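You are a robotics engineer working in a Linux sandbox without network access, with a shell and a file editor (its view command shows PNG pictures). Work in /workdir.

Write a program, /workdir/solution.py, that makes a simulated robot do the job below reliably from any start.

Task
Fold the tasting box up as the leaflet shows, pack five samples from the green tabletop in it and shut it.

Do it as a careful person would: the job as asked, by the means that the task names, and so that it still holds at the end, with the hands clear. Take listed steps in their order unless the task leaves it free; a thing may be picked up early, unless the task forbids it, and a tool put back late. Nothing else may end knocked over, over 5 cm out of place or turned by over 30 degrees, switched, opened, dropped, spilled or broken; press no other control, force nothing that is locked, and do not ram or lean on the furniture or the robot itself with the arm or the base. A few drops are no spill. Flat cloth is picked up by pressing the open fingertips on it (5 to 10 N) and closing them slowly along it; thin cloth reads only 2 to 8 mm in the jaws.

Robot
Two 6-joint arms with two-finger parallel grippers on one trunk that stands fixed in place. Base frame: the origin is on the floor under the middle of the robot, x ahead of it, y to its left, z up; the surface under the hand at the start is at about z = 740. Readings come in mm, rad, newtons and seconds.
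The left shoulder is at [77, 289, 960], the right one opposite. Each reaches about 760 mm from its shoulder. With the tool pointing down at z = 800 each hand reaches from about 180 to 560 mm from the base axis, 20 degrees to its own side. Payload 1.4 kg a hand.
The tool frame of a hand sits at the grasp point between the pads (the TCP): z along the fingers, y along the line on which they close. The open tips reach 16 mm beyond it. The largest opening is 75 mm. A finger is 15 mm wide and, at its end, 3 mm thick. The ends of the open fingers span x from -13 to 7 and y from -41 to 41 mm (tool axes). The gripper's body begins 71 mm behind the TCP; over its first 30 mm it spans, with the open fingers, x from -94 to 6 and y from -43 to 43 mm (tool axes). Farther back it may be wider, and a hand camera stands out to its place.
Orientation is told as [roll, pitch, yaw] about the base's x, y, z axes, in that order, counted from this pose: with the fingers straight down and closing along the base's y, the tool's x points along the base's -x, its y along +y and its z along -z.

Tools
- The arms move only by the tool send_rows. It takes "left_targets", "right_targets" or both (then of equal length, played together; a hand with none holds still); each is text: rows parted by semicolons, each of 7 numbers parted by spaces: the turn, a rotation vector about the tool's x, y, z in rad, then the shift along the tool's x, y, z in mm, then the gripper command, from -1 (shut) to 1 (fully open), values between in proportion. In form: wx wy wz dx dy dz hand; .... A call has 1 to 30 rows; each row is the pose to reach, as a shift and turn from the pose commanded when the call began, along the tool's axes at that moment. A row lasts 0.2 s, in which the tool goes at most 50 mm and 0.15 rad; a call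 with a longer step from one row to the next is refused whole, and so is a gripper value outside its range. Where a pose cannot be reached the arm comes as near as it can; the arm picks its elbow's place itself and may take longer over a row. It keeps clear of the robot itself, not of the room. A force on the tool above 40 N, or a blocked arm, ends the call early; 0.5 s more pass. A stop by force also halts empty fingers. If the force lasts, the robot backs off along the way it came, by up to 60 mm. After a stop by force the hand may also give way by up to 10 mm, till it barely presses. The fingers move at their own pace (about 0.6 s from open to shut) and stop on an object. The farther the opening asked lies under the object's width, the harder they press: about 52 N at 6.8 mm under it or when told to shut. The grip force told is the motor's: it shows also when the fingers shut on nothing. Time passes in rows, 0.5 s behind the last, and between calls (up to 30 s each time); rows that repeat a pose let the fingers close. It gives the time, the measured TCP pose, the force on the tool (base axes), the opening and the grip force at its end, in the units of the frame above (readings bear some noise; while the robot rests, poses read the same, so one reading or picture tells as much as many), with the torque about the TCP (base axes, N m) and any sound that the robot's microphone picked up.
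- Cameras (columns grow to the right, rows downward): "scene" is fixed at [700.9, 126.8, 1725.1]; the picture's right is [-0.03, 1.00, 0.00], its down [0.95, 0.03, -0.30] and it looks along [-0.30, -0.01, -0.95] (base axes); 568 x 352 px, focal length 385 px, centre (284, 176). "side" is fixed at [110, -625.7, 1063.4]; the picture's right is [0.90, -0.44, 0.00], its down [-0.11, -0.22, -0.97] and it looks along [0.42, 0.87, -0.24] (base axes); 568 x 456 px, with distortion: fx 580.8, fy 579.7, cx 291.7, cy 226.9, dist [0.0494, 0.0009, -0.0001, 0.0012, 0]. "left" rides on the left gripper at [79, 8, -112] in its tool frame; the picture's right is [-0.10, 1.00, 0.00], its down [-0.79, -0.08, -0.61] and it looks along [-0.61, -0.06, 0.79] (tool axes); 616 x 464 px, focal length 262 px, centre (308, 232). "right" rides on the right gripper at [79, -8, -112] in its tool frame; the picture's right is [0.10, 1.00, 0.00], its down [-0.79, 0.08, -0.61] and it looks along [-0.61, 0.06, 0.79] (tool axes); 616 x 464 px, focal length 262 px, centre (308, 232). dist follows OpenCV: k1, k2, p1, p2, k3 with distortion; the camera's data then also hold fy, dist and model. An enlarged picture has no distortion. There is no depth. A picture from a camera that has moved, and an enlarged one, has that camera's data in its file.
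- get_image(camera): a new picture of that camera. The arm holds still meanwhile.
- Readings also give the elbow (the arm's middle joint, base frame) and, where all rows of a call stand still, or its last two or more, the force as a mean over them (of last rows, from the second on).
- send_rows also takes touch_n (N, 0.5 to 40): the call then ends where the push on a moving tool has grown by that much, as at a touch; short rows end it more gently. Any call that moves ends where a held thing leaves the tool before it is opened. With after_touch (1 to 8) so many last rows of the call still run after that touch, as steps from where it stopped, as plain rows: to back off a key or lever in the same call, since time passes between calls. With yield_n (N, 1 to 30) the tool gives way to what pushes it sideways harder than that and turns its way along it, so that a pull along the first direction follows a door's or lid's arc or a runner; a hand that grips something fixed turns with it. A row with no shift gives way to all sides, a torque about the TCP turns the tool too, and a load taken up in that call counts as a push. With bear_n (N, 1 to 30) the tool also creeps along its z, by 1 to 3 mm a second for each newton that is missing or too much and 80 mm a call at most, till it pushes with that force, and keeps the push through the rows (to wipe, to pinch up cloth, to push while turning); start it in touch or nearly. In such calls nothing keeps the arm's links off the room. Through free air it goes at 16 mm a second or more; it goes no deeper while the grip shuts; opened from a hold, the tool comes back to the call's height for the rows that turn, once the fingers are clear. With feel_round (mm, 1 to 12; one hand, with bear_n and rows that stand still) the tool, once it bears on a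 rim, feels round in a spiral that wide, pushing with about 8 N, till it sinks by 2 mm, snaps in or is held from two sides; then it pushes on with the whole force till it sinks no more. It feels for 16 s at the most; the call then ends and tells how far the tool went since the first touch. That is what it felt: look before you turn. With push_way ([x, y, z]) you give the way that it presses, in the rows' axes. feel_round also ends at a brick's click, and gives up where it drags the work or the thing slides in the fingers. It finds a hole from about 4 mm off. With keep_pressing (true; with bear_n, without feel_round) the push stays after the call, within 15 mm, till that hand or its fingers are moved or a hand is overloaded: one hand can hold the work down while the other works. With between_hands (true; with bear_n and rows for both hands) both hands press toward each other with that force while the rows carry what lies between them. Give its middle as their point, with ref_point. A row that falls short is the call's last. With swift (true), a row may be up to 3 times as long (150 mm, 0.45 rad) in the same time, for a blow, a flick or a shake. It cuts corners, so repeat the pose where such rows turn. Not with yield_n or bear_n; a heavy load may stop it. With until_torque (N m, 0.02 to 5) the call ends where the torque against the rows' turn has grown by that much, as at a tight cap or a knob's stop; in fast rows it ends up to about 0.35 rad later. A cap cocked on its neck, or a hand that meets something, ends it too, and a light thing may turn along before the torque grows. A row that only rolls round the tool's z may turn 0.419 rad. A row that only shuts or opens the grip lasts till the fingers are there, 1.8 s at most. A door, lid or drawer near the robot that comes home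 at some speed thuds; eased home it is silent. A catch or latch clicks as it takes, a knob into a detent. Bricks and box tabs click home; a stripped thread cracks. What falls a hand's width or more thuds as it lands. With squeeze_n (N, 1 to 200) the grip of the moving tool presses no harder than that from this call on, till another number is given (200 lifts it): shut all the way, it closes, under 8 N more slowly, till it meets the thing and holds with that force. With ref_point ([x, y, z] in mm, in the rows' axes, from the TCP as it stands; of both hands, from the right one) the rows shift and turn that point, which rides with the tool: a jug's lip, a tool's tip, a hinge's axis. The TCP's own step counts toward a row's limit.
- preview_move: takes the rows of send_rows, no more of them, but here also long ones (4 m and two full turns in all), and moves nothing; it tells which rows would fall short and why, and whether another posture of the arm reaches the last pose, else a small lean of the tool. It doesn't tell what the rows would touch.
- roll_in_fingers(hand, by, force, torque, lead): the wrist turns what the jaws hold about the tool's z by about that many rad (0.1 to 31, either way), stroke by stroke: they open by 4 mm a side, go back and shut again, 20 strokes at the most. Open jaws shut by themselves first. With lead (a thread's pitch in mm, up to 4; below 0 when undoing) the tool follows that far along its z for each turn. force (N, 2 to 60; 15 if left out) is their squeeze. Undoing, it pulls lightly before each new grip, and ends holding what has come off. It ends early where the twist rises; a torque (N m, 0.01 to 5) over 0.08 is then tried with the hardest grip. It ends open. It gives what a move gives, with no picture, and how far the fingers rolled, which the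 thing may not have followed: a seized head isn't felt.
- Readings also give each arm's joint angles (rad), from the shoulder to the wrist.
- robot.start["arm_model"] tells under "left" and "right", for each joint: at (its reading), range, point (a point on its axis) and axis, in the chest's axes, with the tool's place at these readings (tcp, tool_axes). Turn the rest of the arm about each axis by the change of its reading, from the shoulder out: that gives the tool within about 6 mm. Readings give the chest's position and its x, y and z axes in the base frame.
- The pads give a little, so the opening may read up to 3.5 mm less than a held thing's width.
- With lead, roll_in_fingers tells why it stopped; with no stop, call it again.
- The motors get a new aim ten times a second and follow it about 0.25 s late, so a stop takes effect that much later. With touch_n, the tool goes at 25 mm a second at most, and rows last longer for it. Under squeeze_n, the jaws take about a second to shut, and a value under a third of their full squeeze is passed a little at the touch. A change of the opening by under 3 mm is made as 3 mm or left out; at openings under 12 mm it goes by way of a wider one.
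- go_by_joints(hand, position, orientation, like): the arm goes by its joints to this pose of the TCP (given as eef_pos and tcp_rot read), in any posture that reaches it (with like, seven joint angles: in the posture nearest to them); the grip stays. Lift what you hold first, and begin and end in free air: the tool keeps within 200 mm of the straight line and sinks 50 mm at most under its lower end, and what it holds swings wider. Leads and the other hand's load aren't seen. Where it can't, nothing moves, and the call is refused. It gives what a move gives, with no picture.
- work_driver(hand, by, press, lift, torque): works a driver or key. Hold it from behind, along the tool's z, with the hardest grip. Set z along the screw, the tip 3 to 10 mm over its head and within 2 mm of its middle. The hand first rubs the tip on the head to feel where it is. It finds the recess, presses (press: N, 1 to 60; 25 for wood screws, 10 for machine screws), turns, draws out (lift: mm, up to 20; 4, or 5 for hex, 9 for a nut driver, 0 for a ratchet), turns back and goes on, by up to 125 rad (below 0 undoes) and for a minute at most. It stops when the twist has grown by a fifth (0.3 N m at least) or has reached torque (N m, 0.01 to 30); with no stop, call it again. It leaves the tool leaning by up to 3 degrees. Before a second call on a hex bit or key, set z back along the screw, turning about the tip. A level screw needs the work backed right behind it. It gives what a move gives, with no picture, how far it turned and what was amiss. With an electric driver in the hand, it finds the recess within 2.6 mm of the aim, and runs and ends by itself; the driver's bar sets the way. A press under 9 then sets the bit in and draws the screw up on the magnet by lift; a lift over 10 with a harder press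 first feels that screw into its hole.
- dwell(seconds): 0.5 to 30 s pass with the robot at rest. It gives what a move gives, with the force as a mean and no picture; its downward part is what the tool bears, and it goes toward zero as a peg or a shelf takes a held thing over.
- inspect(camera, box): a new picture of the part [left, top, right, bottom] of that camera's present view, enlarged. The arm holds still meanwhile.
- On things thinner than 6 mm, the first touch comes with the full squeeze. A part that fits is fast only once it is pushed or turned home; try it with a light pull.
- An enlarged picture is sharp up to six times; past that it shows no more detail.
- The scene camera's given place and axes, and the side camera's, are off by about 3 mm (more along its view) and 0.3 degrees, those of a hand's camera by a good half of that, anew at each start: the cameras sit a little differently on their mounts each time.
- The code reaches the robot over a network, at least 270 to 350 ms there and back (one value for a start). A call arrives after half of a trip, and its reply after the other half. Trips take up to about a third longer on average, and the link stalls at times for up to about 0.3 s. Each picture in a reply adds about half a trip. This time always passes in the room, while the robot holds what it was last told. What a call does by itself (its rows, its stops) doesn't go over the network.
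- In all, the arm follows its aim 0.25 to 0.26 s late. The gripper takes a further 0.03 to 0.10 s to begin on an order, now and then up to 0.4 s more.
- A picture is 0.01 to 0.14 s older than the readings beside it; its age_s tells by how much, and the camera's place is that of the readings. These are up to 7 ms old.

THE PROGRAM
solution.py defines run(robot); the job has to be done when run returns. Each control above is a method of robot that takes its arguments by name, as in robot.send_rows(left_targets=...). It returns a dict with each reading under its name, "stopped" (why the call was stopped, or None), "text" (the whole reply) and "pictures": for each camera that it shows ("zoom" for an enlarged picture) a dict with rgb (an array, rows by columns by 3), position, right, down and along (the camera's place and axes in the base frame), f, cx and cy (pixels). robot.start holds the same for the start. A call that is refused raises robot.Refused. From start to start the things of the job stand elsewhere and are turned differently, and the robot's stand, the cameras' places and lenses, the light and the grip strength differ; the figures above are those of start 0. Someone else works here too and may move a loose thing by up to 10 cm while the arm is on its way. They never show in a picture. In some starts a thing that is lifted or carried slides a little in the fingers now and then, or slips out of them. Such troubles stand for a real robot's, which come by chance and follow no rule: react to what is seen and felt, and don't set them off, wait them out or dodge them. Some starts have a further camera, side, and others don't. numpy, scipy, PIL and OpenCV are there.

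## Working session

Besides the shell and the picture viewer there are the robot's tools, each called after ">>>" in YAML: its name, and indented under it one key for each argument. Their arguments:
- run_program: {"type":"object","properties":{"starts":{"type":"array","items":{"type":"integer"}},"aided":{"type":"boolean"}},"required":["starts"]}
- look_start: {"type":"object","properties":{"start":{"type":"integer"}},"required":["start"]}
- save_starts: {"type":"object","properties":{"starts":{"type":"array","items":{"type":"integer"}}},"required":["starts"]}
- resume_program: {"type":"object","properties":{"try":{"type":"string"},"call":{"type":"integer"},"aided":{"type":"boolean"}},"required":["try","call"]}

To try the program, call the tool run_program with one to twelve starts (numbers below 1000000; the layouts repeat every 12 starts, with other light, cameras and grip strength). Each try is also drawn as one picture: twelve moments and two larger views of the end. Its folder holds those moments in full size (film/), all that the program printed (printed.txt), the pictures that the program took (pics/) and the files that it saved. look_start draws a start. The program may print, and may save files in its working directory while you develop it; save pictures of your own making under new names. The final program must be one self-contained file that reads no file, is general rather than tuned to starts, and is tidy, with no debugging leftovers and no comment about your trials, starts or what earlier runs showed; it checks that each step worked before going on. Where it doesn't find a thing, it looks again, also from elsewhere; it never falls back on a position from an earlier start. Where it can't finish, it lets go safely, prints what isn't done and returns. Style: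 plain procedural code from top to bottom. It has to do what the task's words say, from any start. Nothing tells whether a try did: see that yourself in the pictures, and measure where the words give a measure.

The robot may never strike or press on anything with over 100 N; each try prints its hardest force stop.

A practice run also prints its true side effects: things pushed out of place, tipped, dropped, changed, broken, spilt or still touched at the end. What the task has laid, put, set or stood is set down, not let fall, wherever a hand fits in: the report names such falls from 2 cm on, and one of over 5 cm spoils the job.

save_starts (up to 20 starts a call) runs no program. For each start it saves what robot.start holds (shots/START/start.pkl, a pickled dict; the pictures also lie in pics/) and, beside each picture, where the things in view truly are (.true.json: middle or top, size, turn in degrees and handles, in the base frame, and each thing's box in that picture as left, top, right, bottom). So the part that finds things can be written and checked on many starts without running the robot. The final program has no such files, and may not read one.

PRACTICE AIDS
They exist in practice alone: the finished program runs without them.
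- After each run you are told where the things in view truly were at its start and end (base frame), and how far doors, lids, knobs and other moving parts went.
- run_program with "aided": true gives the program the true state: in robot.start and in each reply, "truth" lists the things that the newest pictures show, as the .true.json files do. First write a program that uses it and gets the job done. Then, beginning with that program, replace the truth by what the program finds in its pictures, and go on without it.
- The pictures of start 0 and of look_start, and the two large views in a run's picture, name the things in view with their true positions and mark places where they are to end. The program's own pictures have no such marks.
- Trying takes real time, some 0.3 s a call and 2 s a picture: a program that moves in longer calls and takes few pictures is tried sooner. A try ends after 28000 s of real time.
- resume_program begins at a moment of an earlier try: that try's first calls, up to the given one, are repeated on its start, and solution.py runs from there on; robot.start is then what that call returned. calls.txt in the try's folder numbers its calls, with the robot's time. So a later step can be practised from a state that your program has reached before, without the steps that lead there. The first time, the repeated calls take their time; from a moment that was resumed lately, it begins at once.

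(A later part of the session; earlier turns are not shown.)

```bash
cd /workdir && cat dev/final/a_kin.py dev/final/b_box.py dev/final/c_vision.py
```

```text
"""Folds the tasting box as its leaflet shows, packs five samples in it and shuts it.

Lengths are in mm. The box's frame has its origin under the middle of its floor, u along the front wall
(the 'near' end at -u, the 'far' end at +u), v from the front wall toward the lid, and z up.
"""
from types import SimpleNamespace

import cv2
import numpy as np
from scipy import ndimage
from scipy.optimize import least_squares
from scipy.spatial import cKDTree
from scipy.spatial.transform import Rotation

L, R = 'left', 'right'
SIGN = {L: 1.0, R: -1.0}
TABLE = 740.0
S = SimpleNamespace()


class Stuck(Exception):
    """A step that could not be done."""


# ---------------------------------------------------------------- poses

DOWN = np.diag([-1.0, 1.0, -1.0])
X, Y, Z = np.eye(3)


def pose(turn=None, place=(0, 0, 0)):
    T = np.eye(4)
    if turn is not None:
        T[:3, :3] = turn
    T[:3, 3] = place
    return T


def shift(*by):
    return pose(None, np.hstack(by))


def inv(T):
    return pose(T[:3, :3].T, -T[:3, :3].T @ T[:3, 3])


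def apply(T, points):
    return np.asarray(points, float) @ T[:3, :3].T + T[:3, 3]


def rot(axis, rad):
    x, y, z = axis
    K = np.array([[0, -z, y], [z, 0, -x], [-y, x, 0]])
    return np.eye(3) + np.sin(rad) * K + (1 - np.cos(rad)) * K @ K


def turn_about(point, axis, degrees):
    turn = rot(axis, np.radians(degrees))
    return pose(turn, point - turn @ point)


def from_vector(x):
    return pose(Rotation.from_rotvec(x[:3]).as_matrix(), x[3:6])


def turn_vector(T):
    return Rotation.from_matrix(T[:3, :3]).as_rotvec()


def blend(A, B, part, at=(0, 0, 0)):
    """The pose that far from A to B, with the tool's point `at` on a straight line."""
    turn = A[:3, :3] @ Rotation.from_rotvec(turn_vector(inv(A) @ B) * part).as_matrix()
    return pose(turn, (1 - part) * apply(A, at) + part * apply(B, at) - turn @ at)


def steps(A, B, mm, rad):
    D = inv(A) @ B
    return int(max(1, np.ceil(np.linalg.norm(D[:3, 3]) / mm), np.ceil(np.linalg.norm(turn_vector(D)) / rad)))


# ---------------------------------------------------------------- the arms

JOINT_LOW = np.array([-2.583, -1.536, 0.035, -1.536, 0.035, -2.059])
JOINT_HIGH = np.array([3.019, 2.059, 3.054, 1.536, 3.107, 2.059])
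JOINT_ZERO = np.array([0, 0, np.pi / 2, 0, np.pi / 2, 0])
JOINT_PLACES = np.array([[0, 0, 0], [20, 0, 0], [20, 0, 264], [265, 0, 324], [339, 0, 324], [339, 0, 324.0]])
TOOL_AT_ZERO = pose(rot(Y, np.pi / 2), (505.3, 0, 280))
LINK_KG = np.array([0, 1.47, 0.98, 0.47, 0.4, 0.7])


def arm_base(hand):
    return np.array([60, 300 * SIGN[hand], 960])


def chain(hand, q):
    """The tool's pose for these joint angles, and a point and the direction of each joint's axis."""
    s = SIGN[hand]
    T, places, axes = shift(arm_base(hand)), [], []
    for place, axis, rad in zip(JOINT_PLACES, (-s * Z, Y, Y, Y, s * Z, -s * X), q - JOINT_ZERO):
        places.append(apply(T, place))
        axes.append(T[:3, :3] @ axis)
        T = T @ turn_about(place, axis, np.degrees(rad))
    return T @ TOOL_AT_ZERO, np.array(places), np.array(axes)


def jacobian(hand, q):
    T, places, axes = chain(hand, q)
    return np.vstack([np.cross(axes, T[:3, 3] - places).T, axes.T])


def weight_torques(hand, q):
    T, places, axes = chain(hand, q)
    middles = np.vstack([places[0], (places[1:4] + places[2:5]) / 2, places[4] + np.outer([10, 80], T[:3, 2])])
    levers = np.cumsum((LINK_KG[:, None] * middles)[::-1], 0)[::-1] - np.cumsum(LINK_KG[::-1])[::-1, None] * places
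    return (np.cross(levers, -9.81e-3 * Z) * axes).sum(1)


def solve_joints(hand, T):
    """Elbow-up joint angles for a tool pose, and how far (rad, or mm / 100) they stay within the arm's limits."""
    s = SIGN[hand]
    wrist = T[:3, 3] - 166.3 * T[:3, 2] - 44 * T[:3, 0] - arm_base(hand)
    bearing = np.arctan2(wrist[1], wrist[0])
    turn = rot(Z, -bearing) @ T[:3, :3]
    swing = np.arcsin(np.clip(turn[1, 2], -1, 1))
    pitch = (np.arctan2(-turn[2, 2], turn[0, 2]) + np.pi / 2) % (2 * np.pi) - np.pi / 2
    x = rot(Z, -swing) @ rot(Y, -pitch) @ turn[:, 0]
    out, up = np.hypot(*wrist[:2]) - 20 - 74 * np.cos(pitch), wrist[2] + 74 * np.sin(pitch)
    upper, fore, span = 264.0, np.hypot(245, 60), np.hypot(out, up)
    bend = np.arccos(np.clip((span ** 2 - upper ** 2 - fore ** 2) / (2 * upper * fore), -1, 1))
    shoulder = np.arctan2(out, up) - np.arctan2(fore * np.sin(bend), upper + fore * np.cos(bend))
    elbow = bend + np.arctan2(60, 245)
    q = np.array([-s * bearing, shoulder, elbow, pitch - shoulder - elbow + np.pi / 2, np.pi / 2 + s * swing,
                  -s * np.arctan2(x[1], -x[2])])
    return q, min((q - JOINT_LOW).min(), (JOINT_HIGH - q).min(), (upper + fore - span) / 100)


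# What sets the true hand apart from its reading, in mrad and mm: joint offsets, sag per N m of weight,
# backlash, the place of the arm's base, and the camera's place on its mount.
USUAL_ERRORS = np.r_[np.zeros(6), 0, 1, 1, 8, 17, 0, -3.7, -1.2, -0.8, -0.8, -0.8, -0.5, 0, -19, 0, 0, 0, -3, np.zeros(6)]
ERROR_SPREAD = np.r_[8, 10, 10, 30, 30, 30, 0.01, 1, 1, 5, 10, 0.01, [1] * 6, 8, 10, 8, 12, 10, 6, [3] * 3, [1.7] * 3]


def true_tool(hand, q, drag=0, errors=None):
    """Where the tool truly is at these joint readings; drag (-1 to 1) is the way each motor last pulled."""
    e = S.arm[hand].errors if errors is None else errors
    T = chain(hand, q + (e[:6] + e[6:12] * weight_torques(hand, q) + e[12:18] * drag) / 1000)[0]
    return shift(arm_base(hand)) @ from_vector(np.r_[e[18:21] / 1000, e[21:24]]) @ shift(-arm_base(hand)) @ T


def joints_for(hand, T):
    """The joint readings at which the tool truly has this pose, and their margin."""
    aim = T
    for _ in range(2):
        aim = aim @ inv(true_tool(hand, solve_joints(hand, aim)[0])) @ T
    return solve_joints(hand, aim)


def read_pose(reply, hand):
    turn = Rotation.from_euler('xyz', reply[hand + '_tcp_rot']).as_matrix() @ DOWN
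    return pose(turn, reply[hand + '_eef_pos'])


# ---------------------------------------------------------------- the hands' shape, in the tool's frame

TIP = np.array([-3.0, 0, 16])


def fingertip(side, width):
    return TIP + (0, side * width / 2, 0)


def block(xs, ys, zs):
    return np.array([(x, y, z) for x in xs for y in ys for z in zs], float)


def hand_parts(width):
    """The corners of convex parts: two fingers, their carriages, the body, the motor and the camera."""
    finger = np.vstack([block((-13, 7), (0, 3), [16]), block((-94, 6), (0, 23), [-49])])
    carriage = block((-94, 6), (0, 25), (-49, -65))
    parts = [(part + (0, width / 2, 0)) * (1, side, 1) for part in (finger, carriage) for side in (1, -1)]
    return parts + [block((-94, 6), (-43, 43), (-62, -80)), block((-74, -14), (-30, 30), (-80, -150)),
                    block((64, 94), (-22, 22), (-96, -128))]
# ---------------------------------------------------------------- the box and the samples

CARD = 3.0
NEAR, FAR = -1, 1
END = {NEAR: 'near', FAR: 'far'}
SIDE_U, SIDE_HEIGHT, EAR_V, WALL_V, LID_V, FLAP_V = 96.5, 51.0, 73.3, 76.5, 127.7, 270.2


def mirrored(points):
    return points + [(-u, v) for u, v in points[::-1]]


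def make_panels():
    """name: (parent, a point of the crease, the crease's axis, outline), in the flat blank."""
    panels = {
        'floor': (None, None, None, mirrored([(96.5, -76.5), (96.5, 76.5)])),
        'front': ('floor', -WALL_V * Y, -X, mirrored([(96.5, -76.5), (97.6, -82), (97.6, -127.5)])),
        'top': ('front', -127.5 * Y, -X, mirrored([(93.6, -127.5), (93.6, -134.3)])),
        'inner': ('top', -134.3 * Y, -X, mirrored([(93.5, -134.3), (90.7, -182.5), (70.5, -182.5), (68.8, -185.4),
                                                   (37.2, -185.4), (35.5, -182.5)])),
        'back': ('floor', WALL_V * Y, X, mirrored([(96.3, 76.5), (96.3, 127.7)])),
        'lid': ('back', LID_V * Y, X, mirrored([(92.2, 127.7), (92.2, 270.2)])),
        'flap': ('lid', FLAP_V * Y, X, mirrored([(86.8, 270.2), (75.3, 312.4)])),
    }
    side = np.array([(96.5, -73.3), (147.3, -73.3), (147.3, 73.3), (96.5, 73.3)])
    ear = np.array([(99.5, 73.3), (145.3, 73.3), (145.3, 112.5), (135.2, 131.8), (99.5, 131.8)])
    wing = np.array([(92.2, 134), (100.5, 135.5), (109, 141), (117.5, 151), (126, 164), (134.6, 180.7),
                     (134.6, 246.7), (92.2, 263)])
    for s, end in END.items():
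        panels[end + ' side'] = ('floor', s * SIDE_U * X, -s * Y, side * (s, 1))
        panels[end + ' front ear'] = (end + ' side', -EAR_V * Y, -X, ear * (s, -1))
        panels[end + ' back ear'] = (end + ' side', EAR_V * Y, X, ear * (s, 1))
        panels[end + ' wing'] = ('lid', s * 92.2 * X, -s * Y, wing * (s, 1))
    return panels


PANELS = make_panels()
PLACE = ('x', 'y', 'yaw')


def frame_of(thing):
    """The frame of a box or sample, given as a dict of x, y, yaw and perhaps z, tilt and roll (degrees)."""
    turn = rot(Z, np.radians(thing['yaw'])) @ rot(X, np.radians(thing.get('tilt', 0)))
    turn = turn @ rot(Y, np.radians(thing.get('roll', 0)))
    return pose(turn, (thing['x'], thing['y'], TABLE + thing.get('z', 0)))


def panel_frames(box):
    """Each panel's frame; the box's dict also holds the creases' angles under the panels' names."""
    frames = {'floor': frame_of(box) @ shift(0, 0, CARD / 2)}
    for name, (parent, point, axis, _) in PANELS.items():
        if parent:
            frames[name] = frames[parent] @ turn_about(point, axis, box.get(name, 0))
    return frames


def make_shape(plates, frames, is_thing, is_ground):
    """A thing made of plates (part, outline, lowest z, highest z), with points on their edges and inside them."""
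    layers, rim, inside = [], [], []
    names = list(dict.fromkeys(plate[0] for plate in plates))
    for name, outline, low, high in plates:
        part, outline = names.index(name), np.array(outline, float)
        following = np.roll(outline, -1, 0)
        edges = [(np.r_[a, z], np.r_[b, z]) for z in (low, high) for a, b in zip(outline, following)]
        layers += [(part, np.c_[outline, [z] * len(outline)]) for z in np.linspace(low, high, 2 + int(high - low) // 2)]
        for a, b in edges:
            length = np.linalg.norm(b - a)
            count = int(length / 5)
            rim += [np.r_[part, a + (b - a) * (k + 0.5) / count, (b - a) / length] for k in range(count)]
        pitch = max(6.0, np.ptp(outline, axis=0).min() / 5)
        grid = [np.arange(a + pitch / 2, b, pitch) for a, b in zip(outline.min(0), outline.max(0))]
        inside += [(part, u, v, (low + high) / 2) for u in grid[0] for v in grid[1]
                   if cv2.pointPolygonTest(outline.astype(np.float32), (u, v), False) > 0]
    return SimpleNamespace(names=names, frames=frames, layers=layers, rim=np.array(rim), inside=np.array(inside),
                           is_thing=is_thing, is_ground=is_ground)


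BOX = make_shape([(name, panel[3], -CARD / 2, CARD / 2) for name, panel in PANELS.items()], panel_frames,
                 lambda view: view.card, lambda view: view.green + view.wood)
SAMPLE = make_shape([('body', mirrored([(11.5, -19), (11.5, 41)]), 1, 21), ('body', mirrored([(6, -42), (6, -19)]), 6, 16)],
                    lambda sample: {'body': frame_of(sample)}, lambda view: view.clear - view.green,
                    lambda view: view.green)


def placed(shape, thing, rows):
    """Points of the shape, given as rows of (part, u, v, z), in the base frame."""
    frames = shape.frames(thing)
    T = np.array([frames[name] for name in shape.names])[rows[:, 0].astype(int)]
    return np.einsum('nij,nj->ni', T[:, :3, :3], rows[:, 1:4]) + T[:, :3, 3]
# ---------------------------------------------------------------- pictures

def ramp(x, low, high):
    return np.clip((x - low) / (high - low), 0, 1)


def log_colours(rgb):
    rgb = cv2.GaussianBlur(rgb.astype(np.float32), (0, 0), 0.8) + 4
    return np.log(rgb[..., :2] / rgb[..., 1:]), rgb.max(2)


def colour_cast(rgb):
    """The colour that this camera gives to grey: the point from which green, card and wood fan out."""
    colours, brightness = log_colours(rgb)
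    counts = np.histogram2d(*colours[brightness > 50].T, bins=200, range=[(-1, 1)] * 2)[0]
    a, b = np.meshgrid(*[np.linspace(-0.6, 0.6, 121)] * 2, indexing='ij')
    hue, depth = np.degrees(np.arctan2(b, a)), np.hypot(a, b)
    fan = np.exp(-((a - 0.03) ** 2 + (b - 0.03) ** 2) / 0.003) - 0.5 * ((hue > 145) | (hue < 5)) * ramp(depth, 0.03, 0.1)
    for way, low, high in ((122, 0.12, 0.35), (59, 0.22, 0.55), (30, 0.25, 0.6)):
        fan += np.exp(-(depth * np.radians(hue - way) / 0.04) ** 2) * (depth > low) * (depth < high)
    score = cv2.filter2D(np.sqrt(counts), -1, fan, borderType=cv2.BORDER_CONSTANT)[60:140, 60:140]
    return (np.array(np.unravel_index(score.argmax(), score.shape)) - 39.5) / 100


def camera_pose(picture):
    turn = Rotation.from_matrix(np.c_[picture['right'], picture['down'], picture['along']]).as_matrix()
    return pose(turn, picture['position'])


def make_view(picture, cast):
    """A picture with its camera's pose, and how much each pixel looks like card, tabletop and wood."""
    rgb, f, centre = picture['rgb'], picture['f'], np.array([picture['cx'], picture['cy']]) - 0.5
    if picture.get('dist') is not None:
        lens, plain = (np.array([[f, 0, centre[0]], [0, fy, centre[1]], [0, 0, 1]]) for fy in (picture['fy'], f))
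        rgb = cv2.undistort(rgb, lens, np.array(picture['dist'], float), None, plain)
    colours, brightness = log_colours(rgb)
    colours -= cast.astype(np.float32)
    hue = np.degrees(np.arctan2(colours[..., 1], colours[..., 0]))
    depth = np.linalg.norm(colours, axis=2)

    def like(a, b, c, d, least):
        return ramp(hue, a, b) * ramp(hue, d, c) * ramp(depth, least, 2 * least) * ramp(brightness, 22, 45)

    return SimpleNamespace(camera=camera_pose(picture), f=f, centre=centre, colours=colours, clear=np.ones_like(depth),
                           card=like(40, 48, 82, 94, 0.08), green=like(86, 98, 150, 170, 0.045),
                           wood=like(8, 16, 36, 44, 0.1))


def project(view, points):
    """Pixels of points in the base frame; those behind the camera fall far outside the picture."""
    p = apply(inv(view.camera), points)
    return np.where(p[..., 2:] > 5, view.centre + view.f * p[..., :2] / np.maximum(p[..., 2:], 5), -9999.0)


def on_plane(view, pixels, z):
    """The points at this height over the table that these pixels show."""
    rays = np.c_[(pixels - view.centre) / view.f, np.ones(len(pixels))] @ view.camera[:3, :3].T
    return view.camera[:3, 3] + rays * (TABLE + z - view.camera[2, 3]) / np.minimum(rays[:, 2:], -1e-3)


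def blank_out(view, parts, margin):
    """Takes the pixels that these convex parts cover out of the view."""
    mask = np.zeros(view.card.shape, np.uint8)
    for part in parts:
        pixels = project(view, part)
        if pixels.min() > -9000:
            cv2.fillConvexPoly(mask, cv2.convexHull(np.clip(pixels, -9000, 9000).astype(np.int32)), 1)
    clear = ndimage.distance_transform_edt(mask == 0) > margin if mask.any() else 1
    for image in (view.card, view.green, view.wood, view.clear):
        image *= clear


def values(image, pixels):
    return ndimage.map_coordinates(image, [pixels[..., 1], pixels[..., 0]], order=1)


def silhouette(view, shape, thing, scale=2):
    mask = np.zeros([int(scale * n) for n in view.card.shape], np.uint8)
    frames = shape.frames(thing)
    for part, outline in shape.layers:
        p = apply(inv(view.camera) @ frames[shape.names[part]], outline)
        if p[:, 2].min() < 10:
            cut = []
            for a, b in zip(p, np.roll(p, -1, 0)):
                cut += [a] * bool(a[2] >= 10)
                if (a[2] >= 10) != (b[2] >= 10):
                    cut.append(a + (b - a) * (10 - a[2]) / (b[2] - a[2]))
            p = np.array(cut)
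        if len(p):
            pixels = (view.centre + view.f * p[:, :2] / p[:, 2:] + 0.5) * scale - 0.5
            cv2.fillPoly(mask, [np.round(pixels * 8).astype(np.int32)], 1, shift=3)
    return mask


def outline_points(view, shape, thing):
    """The shape's rim points that lie on its outline in this view, their pixels and their outward directions."""
    rim = shape.rim
    pixels = project(view, placed(shape, thing, rim))
    along = project(view, placed(shape, thing, rim[:, :4] + np.c_[0 * rim[:, 0], rim[:, 4:]])) - pixels
    length = np.linalg.norm(along, axis=1)
    normals = along[:, ::-1] * (1, -1) / np.maximum(length, 1e-6)[:, None]
    probes = pixels[:, None] + np.array([-4, -1.5, 1.5, 3, 5, -3, -5])[:, None] * normals[:, None]
    covered = values(silhouette(view, shape, thing), (probes + 0.5) * 2 - 0.5) > 0
    plus = covered[:, :2].all(1) & ~covered[:, 2:5].any(1)
    minus = covered[:, 2:4].all(1) & ~covered[:, [1, 5, 6]].any(1)
    in_picture = ((pixels > 6) & (pixels < np.array(view.card.shape[::-1]) - 7)).all(1)
    keep = (plus | minus) & in_picture & (length > 0.1)
    return rim[keep], pixels[keep], (normals * np.where(plus, 1, -1)[:, None])[keep]


def find_edges(view, shape, thing, reach):
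    """For points of the outline: where the thing meets the ground, within `reach` pixels across the outline."""
    rim, pixels, normals = outline_points(view, shape, thing)
    offsets = np.arange(-reach - 4, reach + 4.1, 0.5)
    lines = pixels[:, None] + offsets[:, None] * normals[:, None]
    within = ndimage.uniform_filter1d(values(shape.is_thing(view), lines), 5, axis=1)[:, 2:-14]
    beyond = ndimage.uniform_filter1d(values(shape.is_ground(view), lines), 5, axis=1)[:, 14:-2]
    score = within * beyond * (1 - 0.3 * np.abs(offsets[8:-8]) / reach)
    score = ndimage.gaussian_filter1d(score, 2, axis=1)
    best, rows = score.argmax(1), np.arange(len(rim))[:, None]
    window = lines[rows, best[:, None] + np.arange(17)]
    colours = np.stack([values(view.colours[..., k], window) for k in (0, 1)], -1)
    inner, outer = colours[:, :3].mean(1, keepdims=True), colours[:, -3:].mean(1, keepdims=True)
    share = np.clip(((colours - outer) * (inner - outer)).sum(2) / (((inner - outer) ** 2).sum(2) + 1e-6), 0, 1)
    edge = offsets[best + 8] + (share.sum(1) - 8.5) / 2
    found = score.max(1, initial=0) > 0.35
    return rim[found], normals[found], (pixels + edge[:, None] * normals)[found]


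def refine(views, shape, thing, spread, reaches=(16, 10, 6, 4, 3)):
    """Fits the entries of `thing` named in `spread` (how far each may be off) to its outline. Also their covariance."""
    names, thing = list(spread), dict(thing)
    prior, weights = np.array([thing.get(name, 0.0) for name in names]), 1 / np.array(list(spread.values())) ** 2
    x = prior.copy()
    for reach in reaches:
        edges = [find_edges(view, shape, thing, reach) for view in views]

        def misses(x):
            guess = {**thing, **dict(zip(names, x))}
            return np.concatenate([((project(view, placed(shape, guess, rim)) - goals) * normals).sum(1)
                                   for view, (rim, normals, goals) in zip(views, edges)])

        miss = misses(x)
        J = np.array([(misses(x + 0.01 * step) - miss) / 0.01 for step in np.eye(len(x))]).T
        change = np.zeros(len(x))
        for scale in np.geomspace(reach, max(0.7, reach / 5), 6):
            w = 0.25 / (1 + ((miss + J @ change) / scale) ** 2) ** 2
            information = J.T @ (w[:, None] * J) + np.diag(weights)
            change = -np.linalg.solve(information, J.T @ (w * miss) + weights * (x - prior))
        x = x + change
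        thing.update(zip(names, x.tolist()))
    return thing, np.linalg.inv(information)


def agreement(views, shape, thing):
    """How many points of the outline the pictures bear out, and how many they contradict."""
    good = bad = 0
    for view in views:
        _, pixels, normals = outline_points(view, shape, thing)
        own, ground = shape.is_thing(view), shape.is_ground(view)
        within, beyond = pixels - 3.5 * normals, pixels + 3.5 * normals
        good += ((values(own, within) > 0.5) & (values(ground, beyond) > 0.5)).sum()
        bad += ((values(ground, within) > 0.5) | ((values(view.card, beyond) > 0.5) & (shape is BOX))).sum()
    return int(good), int(bad)


def search(views, shape, thing, mm, degrees):
    """The place within that distance and turn at which the thing covers most of its colour and least of the ground."""
    evidence = [ndimage.uniform_filter(shape.is_thing(view) - 1.5 * shape.is_ground(view), 5) for view in views]
    thing = dict(thing)
    while True:
        count = int(np.clip(mm / 12, 4, 20))
        grid = np.stack(np.meshgrid(*[np.linspace(-mm, mm, 2 * count + 1)] * 2, [0]), -1).reshape(-1, 3)
        best = []
        for yaw in thing['yaw'] + np.linspace(-degrees, degrees, 2 * int(np.clip(degrees / 6, 3, 30)) + 1):
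            points = placed(shape, {**thing, 'yaw': yaw}, shape.inside)[None] + grid[:, None]
            score = sum(values(e, project(view, points)).sum(1) for view, e in zip(views, evidence))
            score -= np.linalg.norm(grid, axis=1) / 50 + abs(yaw - thing['yaw']) / 20
            best.append((score.max(), yaw, *grid[score.argmax()]))
        _, thing['yaw'], dx, dy, _ = max(best)
        thing['x'] += dx
        thing['y'] += dy
        if mm < 25:
            return thing
        mm, degrees = 20, 6


def scan(views, box, name, angles):
    """The angle of this crease at which the box's silhouette fits the pictures best."""
    evidence = [cv2.resize(view.card - view.green - view.wood, None, fx=0.5, fy=0.5, interpolation=cv2.INTER_AREA)
                for view in views]

    def score(angle):
        masks = [silhouette(view, BOX, {**box, name: angle}, 0.5) for view in views]
        covered = sum((e[:len(m), :m.shape[1]] * m).sum() for e, m in zip(evidence, masks))
        return covered - abs(angle - box.get(name, 0)) / 2

    return float(max(angles, key=score))
```

```bash
cd /workdir && cat dev/final/d_motion.py
```

```text
# ---------------------------------------------------------------- moving
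# Rows are queued for each arm and then played together. Each command lies beyond the pose that is wanted
# by what the joints' friction and the wanted push will take up in the soft joints.

STIFFNESS = np.array([80, 80, 80, 10, 10, 10.0])
USUAL_FRICTION = np.array([4, 22, 17, 9, 9, 9]) / 1000
CORNERS = np.vstack(hand_parts(75))


class Halted(Stuck):
    """A move that ended early or cannot be made."""


def begin(robot):
    S.robot, S.reply, S.arm, S.heard = robot, robot.start, {}, ''
    for hand in SIGN:
        command = read_pose(robot.start, hand)
        S.arm[hand] = SimpleNamespace(command=command, errors=USUAL_ERRORS, friction=USUAL_FRICTION, width=75.0,
                                      mount=inv(command) @ camera_pose(robot.start['pictures'][hand]))
        forget_rows(hand)
        S.arm[hand].lost = False


def forget_rows(hand):
    arm = S.arm[hand]
    arm.command = read_pose(S.reply, hand)
    arm.aim, arm.push, arm.slip, arm.rows, arm.lost = here(hand), np.zeros(6), np.zeros(6), [], True


def joints_now(hand):
    """The joint readings, and the way each motor pulls (-1 to 1)."""
    q = solve_joints(hand, read_pose(S.reply, hand))[0]
    return q, np.tanh((solve_joints(hand, S.arm[hand].command)[0] - q) / 0.005)


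def here(hand):
    return true_tool(hand, *joints_now(hand))


def opening(hand):
    return S.reply[hand + '_gripper_width']


def room_behind(T):
    """How far a hand in this pose stays ahead of the robot's trunk."""
    x, _, z = apply(T, CORNERS).T
    return (x - np.interp(z, (875, 910), (164, 129))).min()


def reachable(hand, T, margin=0.03):
    q, spare = joints_for(hand, T)
    return spare > margin and room_behind(chain(hand, q)[0]) > 100 * margin


def wrench(T, force, point):
    """A force at a point (both in the base frame) as force and torque at the TCP of pose T."""
    return np.r_[force, np.cross(point - T[:3, 3], force)]


def glide(hand, T=None, mm=30, rad=0.13, push=None, width=None, rows=1, at=TIP):
    """Queues a straight move of the tool's point `at`, in steps of mm and rad, building up a force there or a wrench."""
    arm = S.arm[hand]
    T = arm.aim if T is None else T
    push = np.zeros(6) if push is None else wrench(T, push, apply(T, at)) if len(push) == 3 else push
    arm.width = arm.width if width is None else width
    count = max(rows, steps(arm.aim, T, mm, rad))
    before = joints_for(hand, arm.aim)[0]
    for part in np.arange(1, count + 1) / count:
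        q, margin = joints_for(hand, blend(arm.aim, T, part, at))
        if margin < -0.02:
            raise Halted(f'the {hand} hand cannot reach there')
        arm.slip, before = np.clip(arm.slip + (q - before) / 0.004, -1, 1), q
        torques = jacobian(hand, q).T @ (arm.push + (push - arm.push) * part) / 1000
        last, command = last_row(hand), chain(hand, q + arm.friction * arm.slip + torques / STIFFNESS)[0]
        command = shift(max(0, -room_behind(command)), 0, 0) @ command
        pieces = steps(last, command, 48, 0.145)
        arm.rows += [(blend(last, command, (k + 1) / pieces), arm.width) for k in range(pieces)]
    arm.aim, arm.push = T, push


def last_row(hand):
    arm = S.arm[hand]
    return arm.rows[-1][0] if arm.rows else arm.command


def wait(hand, count, width=None):
    arm = S.arm[hand]
    arm.width = arm.width if width is None else width
    arm.rows += [(last_row(hand), arm.width)] * count


def together():
    """Makes the rows that are queued next begin at the same time for both hands."""
    count = max(len(arm.rows) for arm in S.arm.values())
    for hand, arm in S.arm.items():
        wait(hand, count - len(arm.rows))


def play(squeeze=None):
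    """Sends all queued rows."""
    while any(arm.rows for arm in S.arm.values()):
        arms = {hand: arm for hand, arm in S.arm.items() if arm.rows}
        count, call = min(30, max(len(arm.rows) for arm in arms.values())), {}
        for hand, arm in arms.items():
            rows, arm.rows = (arm.rows + arm.rows[-1:] * count)[:count], arm.rows[count:]
            moves = [(inv(arm.command) @ T, np.clip(width / 37.5 - 1, -1, 1)) for T, width in rows]
            call[hand + '_targets'] = ';'.join(' '.join(f'{x:.5f}' for x in (*turn_vector(T), *T[:3, 3], grip))
                                               for T, grip in moves)
            arm.command = rows[-1][0]
        S.reply = S.robot.send_rows(**call, **({'squeeze_n': squeeze} if squeeze else {}))
        S.heard += str(S.reply.get('heard', ''))
        if S.reply['stopped'] or any('out of reach' in key for key in S.reply):
            for hand in arms:
                forget_rows(hand)
            raise Halted(S.reply['stopped'] or 'a pose was out of reach')


def dwell(seconds):
    play()
    S.reply = S.robot.dwell(seconds=seconds)


def tip_height(T):
    return apply(T, TIP)[2] - TABLE


def rise(hand, height, mm=25):
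    """Queues a move straight up, or as far up as the arm gets, till the fingertips are that high."""
    start = S.arm[hand].aim
    for up in np.arange(height - tip_height(start), 0, -10):
        if joints_for(hand, shift(0, 0, up) @ start)[1] > 0:
            return glide(hand, shift(0, 0, up) @ start, mm)


def regain(hand):
    """After a halt the commanded pose is unknown: commands the present one anew."""
    arm = S.arm[hand]
    play()
    command = chain(hand, joints_for(hand, arm.aim)[0])[0]
    S.reply = S.robot.go_by_joints(hand=hand, position=command[:3, 3].tolist(),
                                   orientation=Rotation.from_matrix(command[:3, :3] @ DOWN).as_euler('xyz').tolist())
    arm.command, arm.slip, arm.lost = command, np.zeros(6), False


def swing(hand, T, width=None):
    """Queues a move by the joints, along which the fingertips sink no lower than on a straight line."""
    start = S.arm[hand].aim
    a, b = joints_for(hand, start)[0], joints_for(hand, T)[0]
    count = max(steps(start, T, 42, 0.135), int(np.abs(b - a).max() / 0.135) + 1)
    for part in np.arange(1, count + 1) / count:
        P = true_tool(hand, a + (b - a) * part)
        up = max(0, tip_height(start) * (1 - part) + tip_height(T) * part - tip_height(P))
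        clear = shift(max(0, min(30, room_behind(start), room_behind(T)) - room_behind(P)), 0, up) @ P
        glide(hand, clear if joints_for(hand, clear)[1] > 0 else P, 50, 0.15, width=width)
    S.arm[hand].aim = T


def travel(hand, T, height=90, width=None):
    """Queues a move to T through free air, with the fingertips at least that high on the way."""
    rise(hand, height)
    if S.arm[hand].lost:
        regain(hand)
    over = next((P for P in (shift(0, 0, up) @ T for up in np.arange(height - tip_height(T), 0, -10))
                 if joints_for(hand, P)[1] > 0.02), T)
    swing(hand, over, width)
    if over is not T:
        glide(hand, T)


def leaning(yaw, lean):
    """A tool that points down, turned by yaw, with its top leaning by (x, y) degrees."""
    return Rotation.from_rotvec([-lean[1], lean[0], 0], degrees=True).as_matrix() @ rot(Z, np.radians(yaw)) @ DOWN


def tool(point, yaw=0, lean=(0, 0), at=TIP, frame=None):
    """The pose with the tool's point `at` on a point of the box's frame."""
    return (frame_of(S.box) if frame is None else frame) @ pose(leaning(yaw, lean), point) @ shift(-np.asarray(at))


def way(*vector):
    """A vector along the box's axes, in the base frame."""
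    return frame_of(S.box)[:3, :3] @ vector


def park(hand, height=190, out=0):
    s = SIGN[hand]
    travel(hand, tool((280, (480 + out) * s, 195), 40 * s, frame=shift(0, 0, TABLE)), height, 75)
```

```bash
cd /workdir && cat dev/final/e_look.py
```

```text
# ---------------------------------------------------------------- looking

def limb(a, b, radius):
    ball = np.vstack([np.eye(3), -np.eye(3), block(*[(-0.58, 0.58)] * 3)]) * radius
    return np.vstack([a + ball, b + ball])


def robot_parts(hand, own_camera=False):
    """The convex parts of this hand and arm where they are now."""
    parts = [apply(here(hand), part) for part in hand_parts(opening(hand))]
    if own_camera:
        return parts[:-1]
    joints = chain(hand, joints_now(hand)[0])[1]
    return parts + [limb(a, b, 48) for a, b in zip(joints[1:4], joints[2:5])]


def take(camera, around=None):
    """A view from that camera without the robot in it, enlarged around these points if any are given."""
    play()
    if around is None:
        S.reply = {**S.reply, **S.robot.get_image(camera=camera)}
        picture = S.reply['pictures'][camera]
    else:
        size, pixels = np.array(S.lens[camera].size), project(S.lens[camera], around)
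        half = size / 2 * np.clip((np.ptp(pixels, axis=0) / size).max(), 1 / 5, 1)
        middle = np.clip((pixels.min(0) + pixels.max(0)) / 2, half, size - half)
        part = [int(x) for x in (*(middle - half), *(middle + half))]
        S.reply = {**S.reply, **S.robot.inspect(camera=camera, box=part)}
        picture = S.reply['pictures']['zoom']
    view = make_view(picture, S.lens[camera].cast)
    if camera in SIGN:
        view.camera = hand_camera(camera, *joints_now(camera))
    blank_out(view, [part for hand in SIGN for part in robot_parts(hand, hand == camera)], 7)
    return view


def note_lenses(pictures):
    S.lens = {}
    for camera in ('scene', L, R):
        picture = pictures[camera]
        S.lens[camera] = SimpleNamespace(cast=colour_cast(picture['rgb']), camera=camera_pose(picture), f=picture['f'],
                                         centre=np.array([picture['cx'], picture['cy']]), size=picture['rgb'].shape[1::-1])


def hand_camera(hand, q, drag=0, errors=None):
    e = S.arm[hand].errors if errors is None else errors
    return true_tool(hand, q, drag, e) @ S.arm[hand].mount @ from_vector(np.r_[e[24:27] / 1000, e[27:30]])


def surroundings(shape, thing, margin):
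    points = placed(shape, thing, shape.rim[::4])
    return np.vstack([points + offset for offset in margin * np.array([X, Y, -X, -Y])])


def borne_out(views, shape, thing, least):
    good, bad = agreement(views, shape, thing)
    return good >= least and bad < 0.25 * good


def find_blank():
    """The flat blank's place, as the scene camera shows it."""
    for out in (0, 70, -40):
        for hand in SIGN:
            park(hand, out=out)
        S.overview = take('scene')
        for degrees in (45, 180):
            box = search([S.overview], BOX, dict(x=430, y=90, yaw=0), 260, degrees)
            box = refine([S.overview], BOX, box, dict(x=20, y=20, yaw=6), (8, 5, 3, 3))[0]
            if borne_out([S.overview], BOX, box, 120):
                return refine([take('scene', surroundings(BOX, box, 25))], BOX, box, dict(x=8, y=8, yaw=2), (8, 4, 3))[0]
    raise Stuck('the blank was not found')


def look(*hands, unsure=()):
    """Finds the box anew, by the scene camera and these hands' cameras; the creases in `unsure` may have any angle."""
    views = [take(hand) for hand in hands]
    for attempt in range(3):
        if attempt == 2:
            let_go()
            for hand in SIGN:
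                park(hand)
            views = []
        views.append(take('scene', surroundings(BOX, S.box, 130 if attempt else 30)))
        box = search(views, BOX, S.box, 130 * attempt, 40 * attempt) if attempt else S.box
        spread = dict(x=12, y=12, yaw=5, **{name: 4 for name in PANELS if box.get(name, 0) > 1})
        box = refine(views, BOX, box, spread, (16, 10, 6))[0]
        for name in unsure:
            box[name] = scan(views, box, name, np.arange(0, 101, 5))
            spread[name] = 8
        box = refine(views, BOX, box, spread, (8, 5, 3))[0]
        if borne_out(views, BOX, box, 60):
            moved = np.hypot(box['x'] - S.box['x'], box['y'] - S.box['y'])
            S.box = box
            return moved
    raise Stuck('the box was lost from sight')


# ---------------------------------------------------------------- the table and what lies on it

MAP = np.stack(np.meshgrid(np.arange(150, 850, 2.0), np.arange(-520, 560, 2.0), indexing='ij'), -1)


def from_above(view, image, z):
    """An image of the view as a map of the plane at this height over the table."""
    pixels = project(view, np.dstack([MAP, np.full(MAP.shape[:2], TABLE + z)])).astype(np.float32)
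    return cv2.remap(image.astype(np.float32), pixels[..., 0], pixels[..., 1], cv2.INTER_LINEAR)


def large_parts(mask, width, area):
    labels = ndimage.label(ndimage.binary_opening(mask, np.ones((3, 3)), width // 4))[0]
    return (np.bincount(labels.ravel())[labels] * 4 > area) & (labels > 0)


def survey(view):
    """Notes the tabletop's outline, and the large things on it that are to be kept clear of."""
    green = large_parts(from_above(view, view.green, 0) > 0.5, 8, 6000)
    S.table = cv2.convexHull(MAP[green].astype(np.float32))
    cells = np.argwhere(green)[:, ::-1]
    hull = cv2.convexHull(np.vstack([cells, cells + (0, 75)]).astype(np.int32))
    inside = cv2.fillConvexPoly(np.zeros(green.shape, np.uint8), hull, 1) > 0
    other = view.clear * (1 - view.green) * (ndimage.binary_dilation(silhouette(view, BOX, S.box, 1), iterations=3) == 0)
    S.covered = large_parts(inside & (from_above(view, other, 0) > 0.5), 44, 9000)
    S.fixtures = MAP[S.covered & ~ndimage.binary_erosion(S.covered)]


def within_table(point):
    """How far inside the tabletop's outline this point lies."""
    return cv2.pointPolygonTest(S.table, (float(point[0]), float(point[1])), True)


def over_table(u, v, box=None):
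    return within_table(apply(frame_of(box or S.box), (u, v, 0)))


def spot_samples(view):
    """The samples that this view shows on the green tabletop."""
    ground = from_above(view, view.green + view.card, 14)
    other = from_above(view, view.clear, 14) - ground
    a, b = np.meshgrid(*[np.arange(-60, 61, 2.0)] * 2, indexing='ij')
    yaws, scores = np.arange(-90, 90, 10), []
    for yaw in np.radians(yaws):
        u, v = np.abs(a * np.cos(yaw) + b * np.sin(yaw)), np.abs(b * np.cos(yaw) - a * np.sin(yaw))
        core, ring = (u < 10) & (v < 30), (u < 26) & (v < 58) & ((u > 19) | (v > 50))
        inside, around = cv2.filter2D(other, -1, core / core.sum()), cv2.filter2D(ground, -1, ring / ring.sum())
        scores.append((inside + around) * (inside > 0.55) * (around > 0.76))
    best, found = np.max(scores, 0) * ~ndimage.binary_dilation(S.covered, iterations=5), []
    while best.max() > 0:
        i, j = np.unravel_index(best.argmax(), best.shape)
        fits = [refine([view], SAMPLE, dict(x=MAP[i, j, 0], y=MAP[i, j, 1], yaw=yaws[np.argmax(scores, 0)[i, j]] + turn),
                       dict(x=10, y=10, yaw=10), (6, 4, 3))[0] for turn in (0, 180)]
        sample = max(fits, key=lambda fit: np.subtract(*agreement([view], SAMPLE, fit)))
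        local = apply(inv(frame_of(sample)), np.dstack([MAP, 0 * best]))
        best[(np.abs(local[..., 0]) < 22) & (np.abs(local[..., 1]) < 60)] = best[i, j] = 0
        if within_table(MAP[i, j]) > 0 and borne_out([view], SAMPLE, sample, 10):
            found.append(sample)
    return found


def find_samples():
    corners = block((200, 760), (-380, 80), [TABLE])
    S.samples = spot_samples(take('scene', corners))


def room_around(box, height=60):
    """The least distance from the box's parts under this height to the samples and the other things on the table."""
    points = placed(BOX, box, BOX.rim[::5])
    things = np.vstack([S.fixtures] + [placed(SAMPLE, sample, SAMPLE.rim)[:, :2] for sample in S.samples] + [(0, 0)])
    return cKDTree(things).query(points[points[:, 2] < TABLE + height, :2])[0].min()


# ---------------------------------------------------------------- calibration

def sighting_poses(hand, count):
    """Poses of unlike postures from which this hand's camera sees much of the flat blank's outline."""
    random, lens = np.random.default_rng(0), S.lens[hand]
    outline = placed(BOX, S.box, outline_points(S.overview, BOX, S.box)[0])
    poses, joints = [], []
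    while len(poses) < 12 * count:
        x, y, z, yaw, lean_x, lean_y = random.uniform((220, -100, 75, -130, -45, -45), (560, 380, 200, 130, 45, 45))
        T = tool((x, y, z), yaw, (lean_x, lean_y), frame=shift(0, 0, TABLE))
        hull = apply(T, CORNERS)
        if hull[:, 0].max() > S.box['x'] + 150 or hull[:, 2].min() < TABLE + 55 or room_behind(T) < 35:
            continue
        q, margin = solve_joints(hand, T)
        pixels = project(SimpleNamespace(camera=T @ S.arm[hand].mount, f=lens.f, centre=lens.centre), outline)
        seen = ((pixels > 20) & (pixels < np.array(lens.size) * (0.97, 0.52))).all(1)
        if margin > 0.12 and seen.mean() > 0.35 and np.hypot(x - 280, y + 480 * SIGN[hand]) > 330:
            poses.append(T)
            joints.append(q)
    apart = np.linalg.norm((np.array(joints)[:, None] - joints) * (2, 1.5, 1.5, 1, 1.5, 0.7), axis=2)
    chosen = [int(np.argmin(apart.sum(1)))]
    while len(chosen) < count:
        chosen.append(int(apart[chosen].min(0).argmax()))
    for k in range(1, count):
        chosen[k:] = sorted(chosen[k:], key=lambda i: apart[chosen[k - 1], i])
    return [poses[i] for i in chosen]


def fit_errors(hand, sightings):
    """The arm's errors that best explain where its camera was found to be; also each sighting's misfit."""
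    def misfits(scaled):
        errors, rows = USUAL_ERRORS + scaled * ERROR_SPREAD, []
        for q, drag, camera, weight in sightings:
            T = inv(frame_of(S.box)) @ hand_camera(hand, q, drag, errors) @ inv(camera) @ frame_of(S.box)
            rows.append(weight @ np.r_[T[:3, 3], np.degrees(turn_vector(T))])
        return np.array(rows)

    fit = least_squares(lambda x: np.r_[np.arcsinh(misfits(x).ravel() / 2) * 2, x],
                        (S.arm[hand].errors - USUAL_ERRORS) / ERROR_SPREAD, max_nfev=6)
    return USUAL_ERRORS + fit.x * ERROR_SPREAD, np.linalg.norm(misfits(fit.x), axis=1)


def calibrate(hand):
    """Learns the arm's errors and friction from looks at the flat blank. Tells whether they fit together."""
    arm, sightings, lags = S.arm[hand], [], []
    for T in sighting_poses(hand, 14):
        travel(hand, T, 75)
        wait(hand, 3)
        view = take(hand)
        q, drag = joints_now(hand)
        lags.append(np.where(np.abs(arm.slip) > 0.95, (solve_joints(hand, arm.command)[0] - q) * arm.slip, np.nan))
        box = search([view], BOX, S.box, 40, 9) if len(sightings) < 4 else S.box
        box, spread = refine([view], BOX, box, dict(x=25, y=25, z=20, tilt=4, roll=4, yaw=5), (24, 16, 10, 6, 4, 3))
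        if borne_out([view], BOX, box, 60):
            axes = np.eye(6)
            axes[:3, :3] = frame_of(S.box)[:3, :3].T
            spread = axes @ spread @ axes.T + np.diag([0.4, 0.4, 0.4, 0.1, 0.1, 0.1]) ** 2
            sightings.append((q, drag, frame_of(S.box) @ inv(frame_of(box)) @ view.camera,
                              np.linalg.cholesky(np.linalg.inv(spread)).T))
            arm.errors, misfit = fit_errors(hand, sightings)
            arm.aim = true_tool(hand, q)
    park(hand, 120)
    arm.friction = np.nanmedian(lags + [USUAL_FRICTION], axis=0)
    return len(sightings) >= 8 and np.median(misfit) < 4
```

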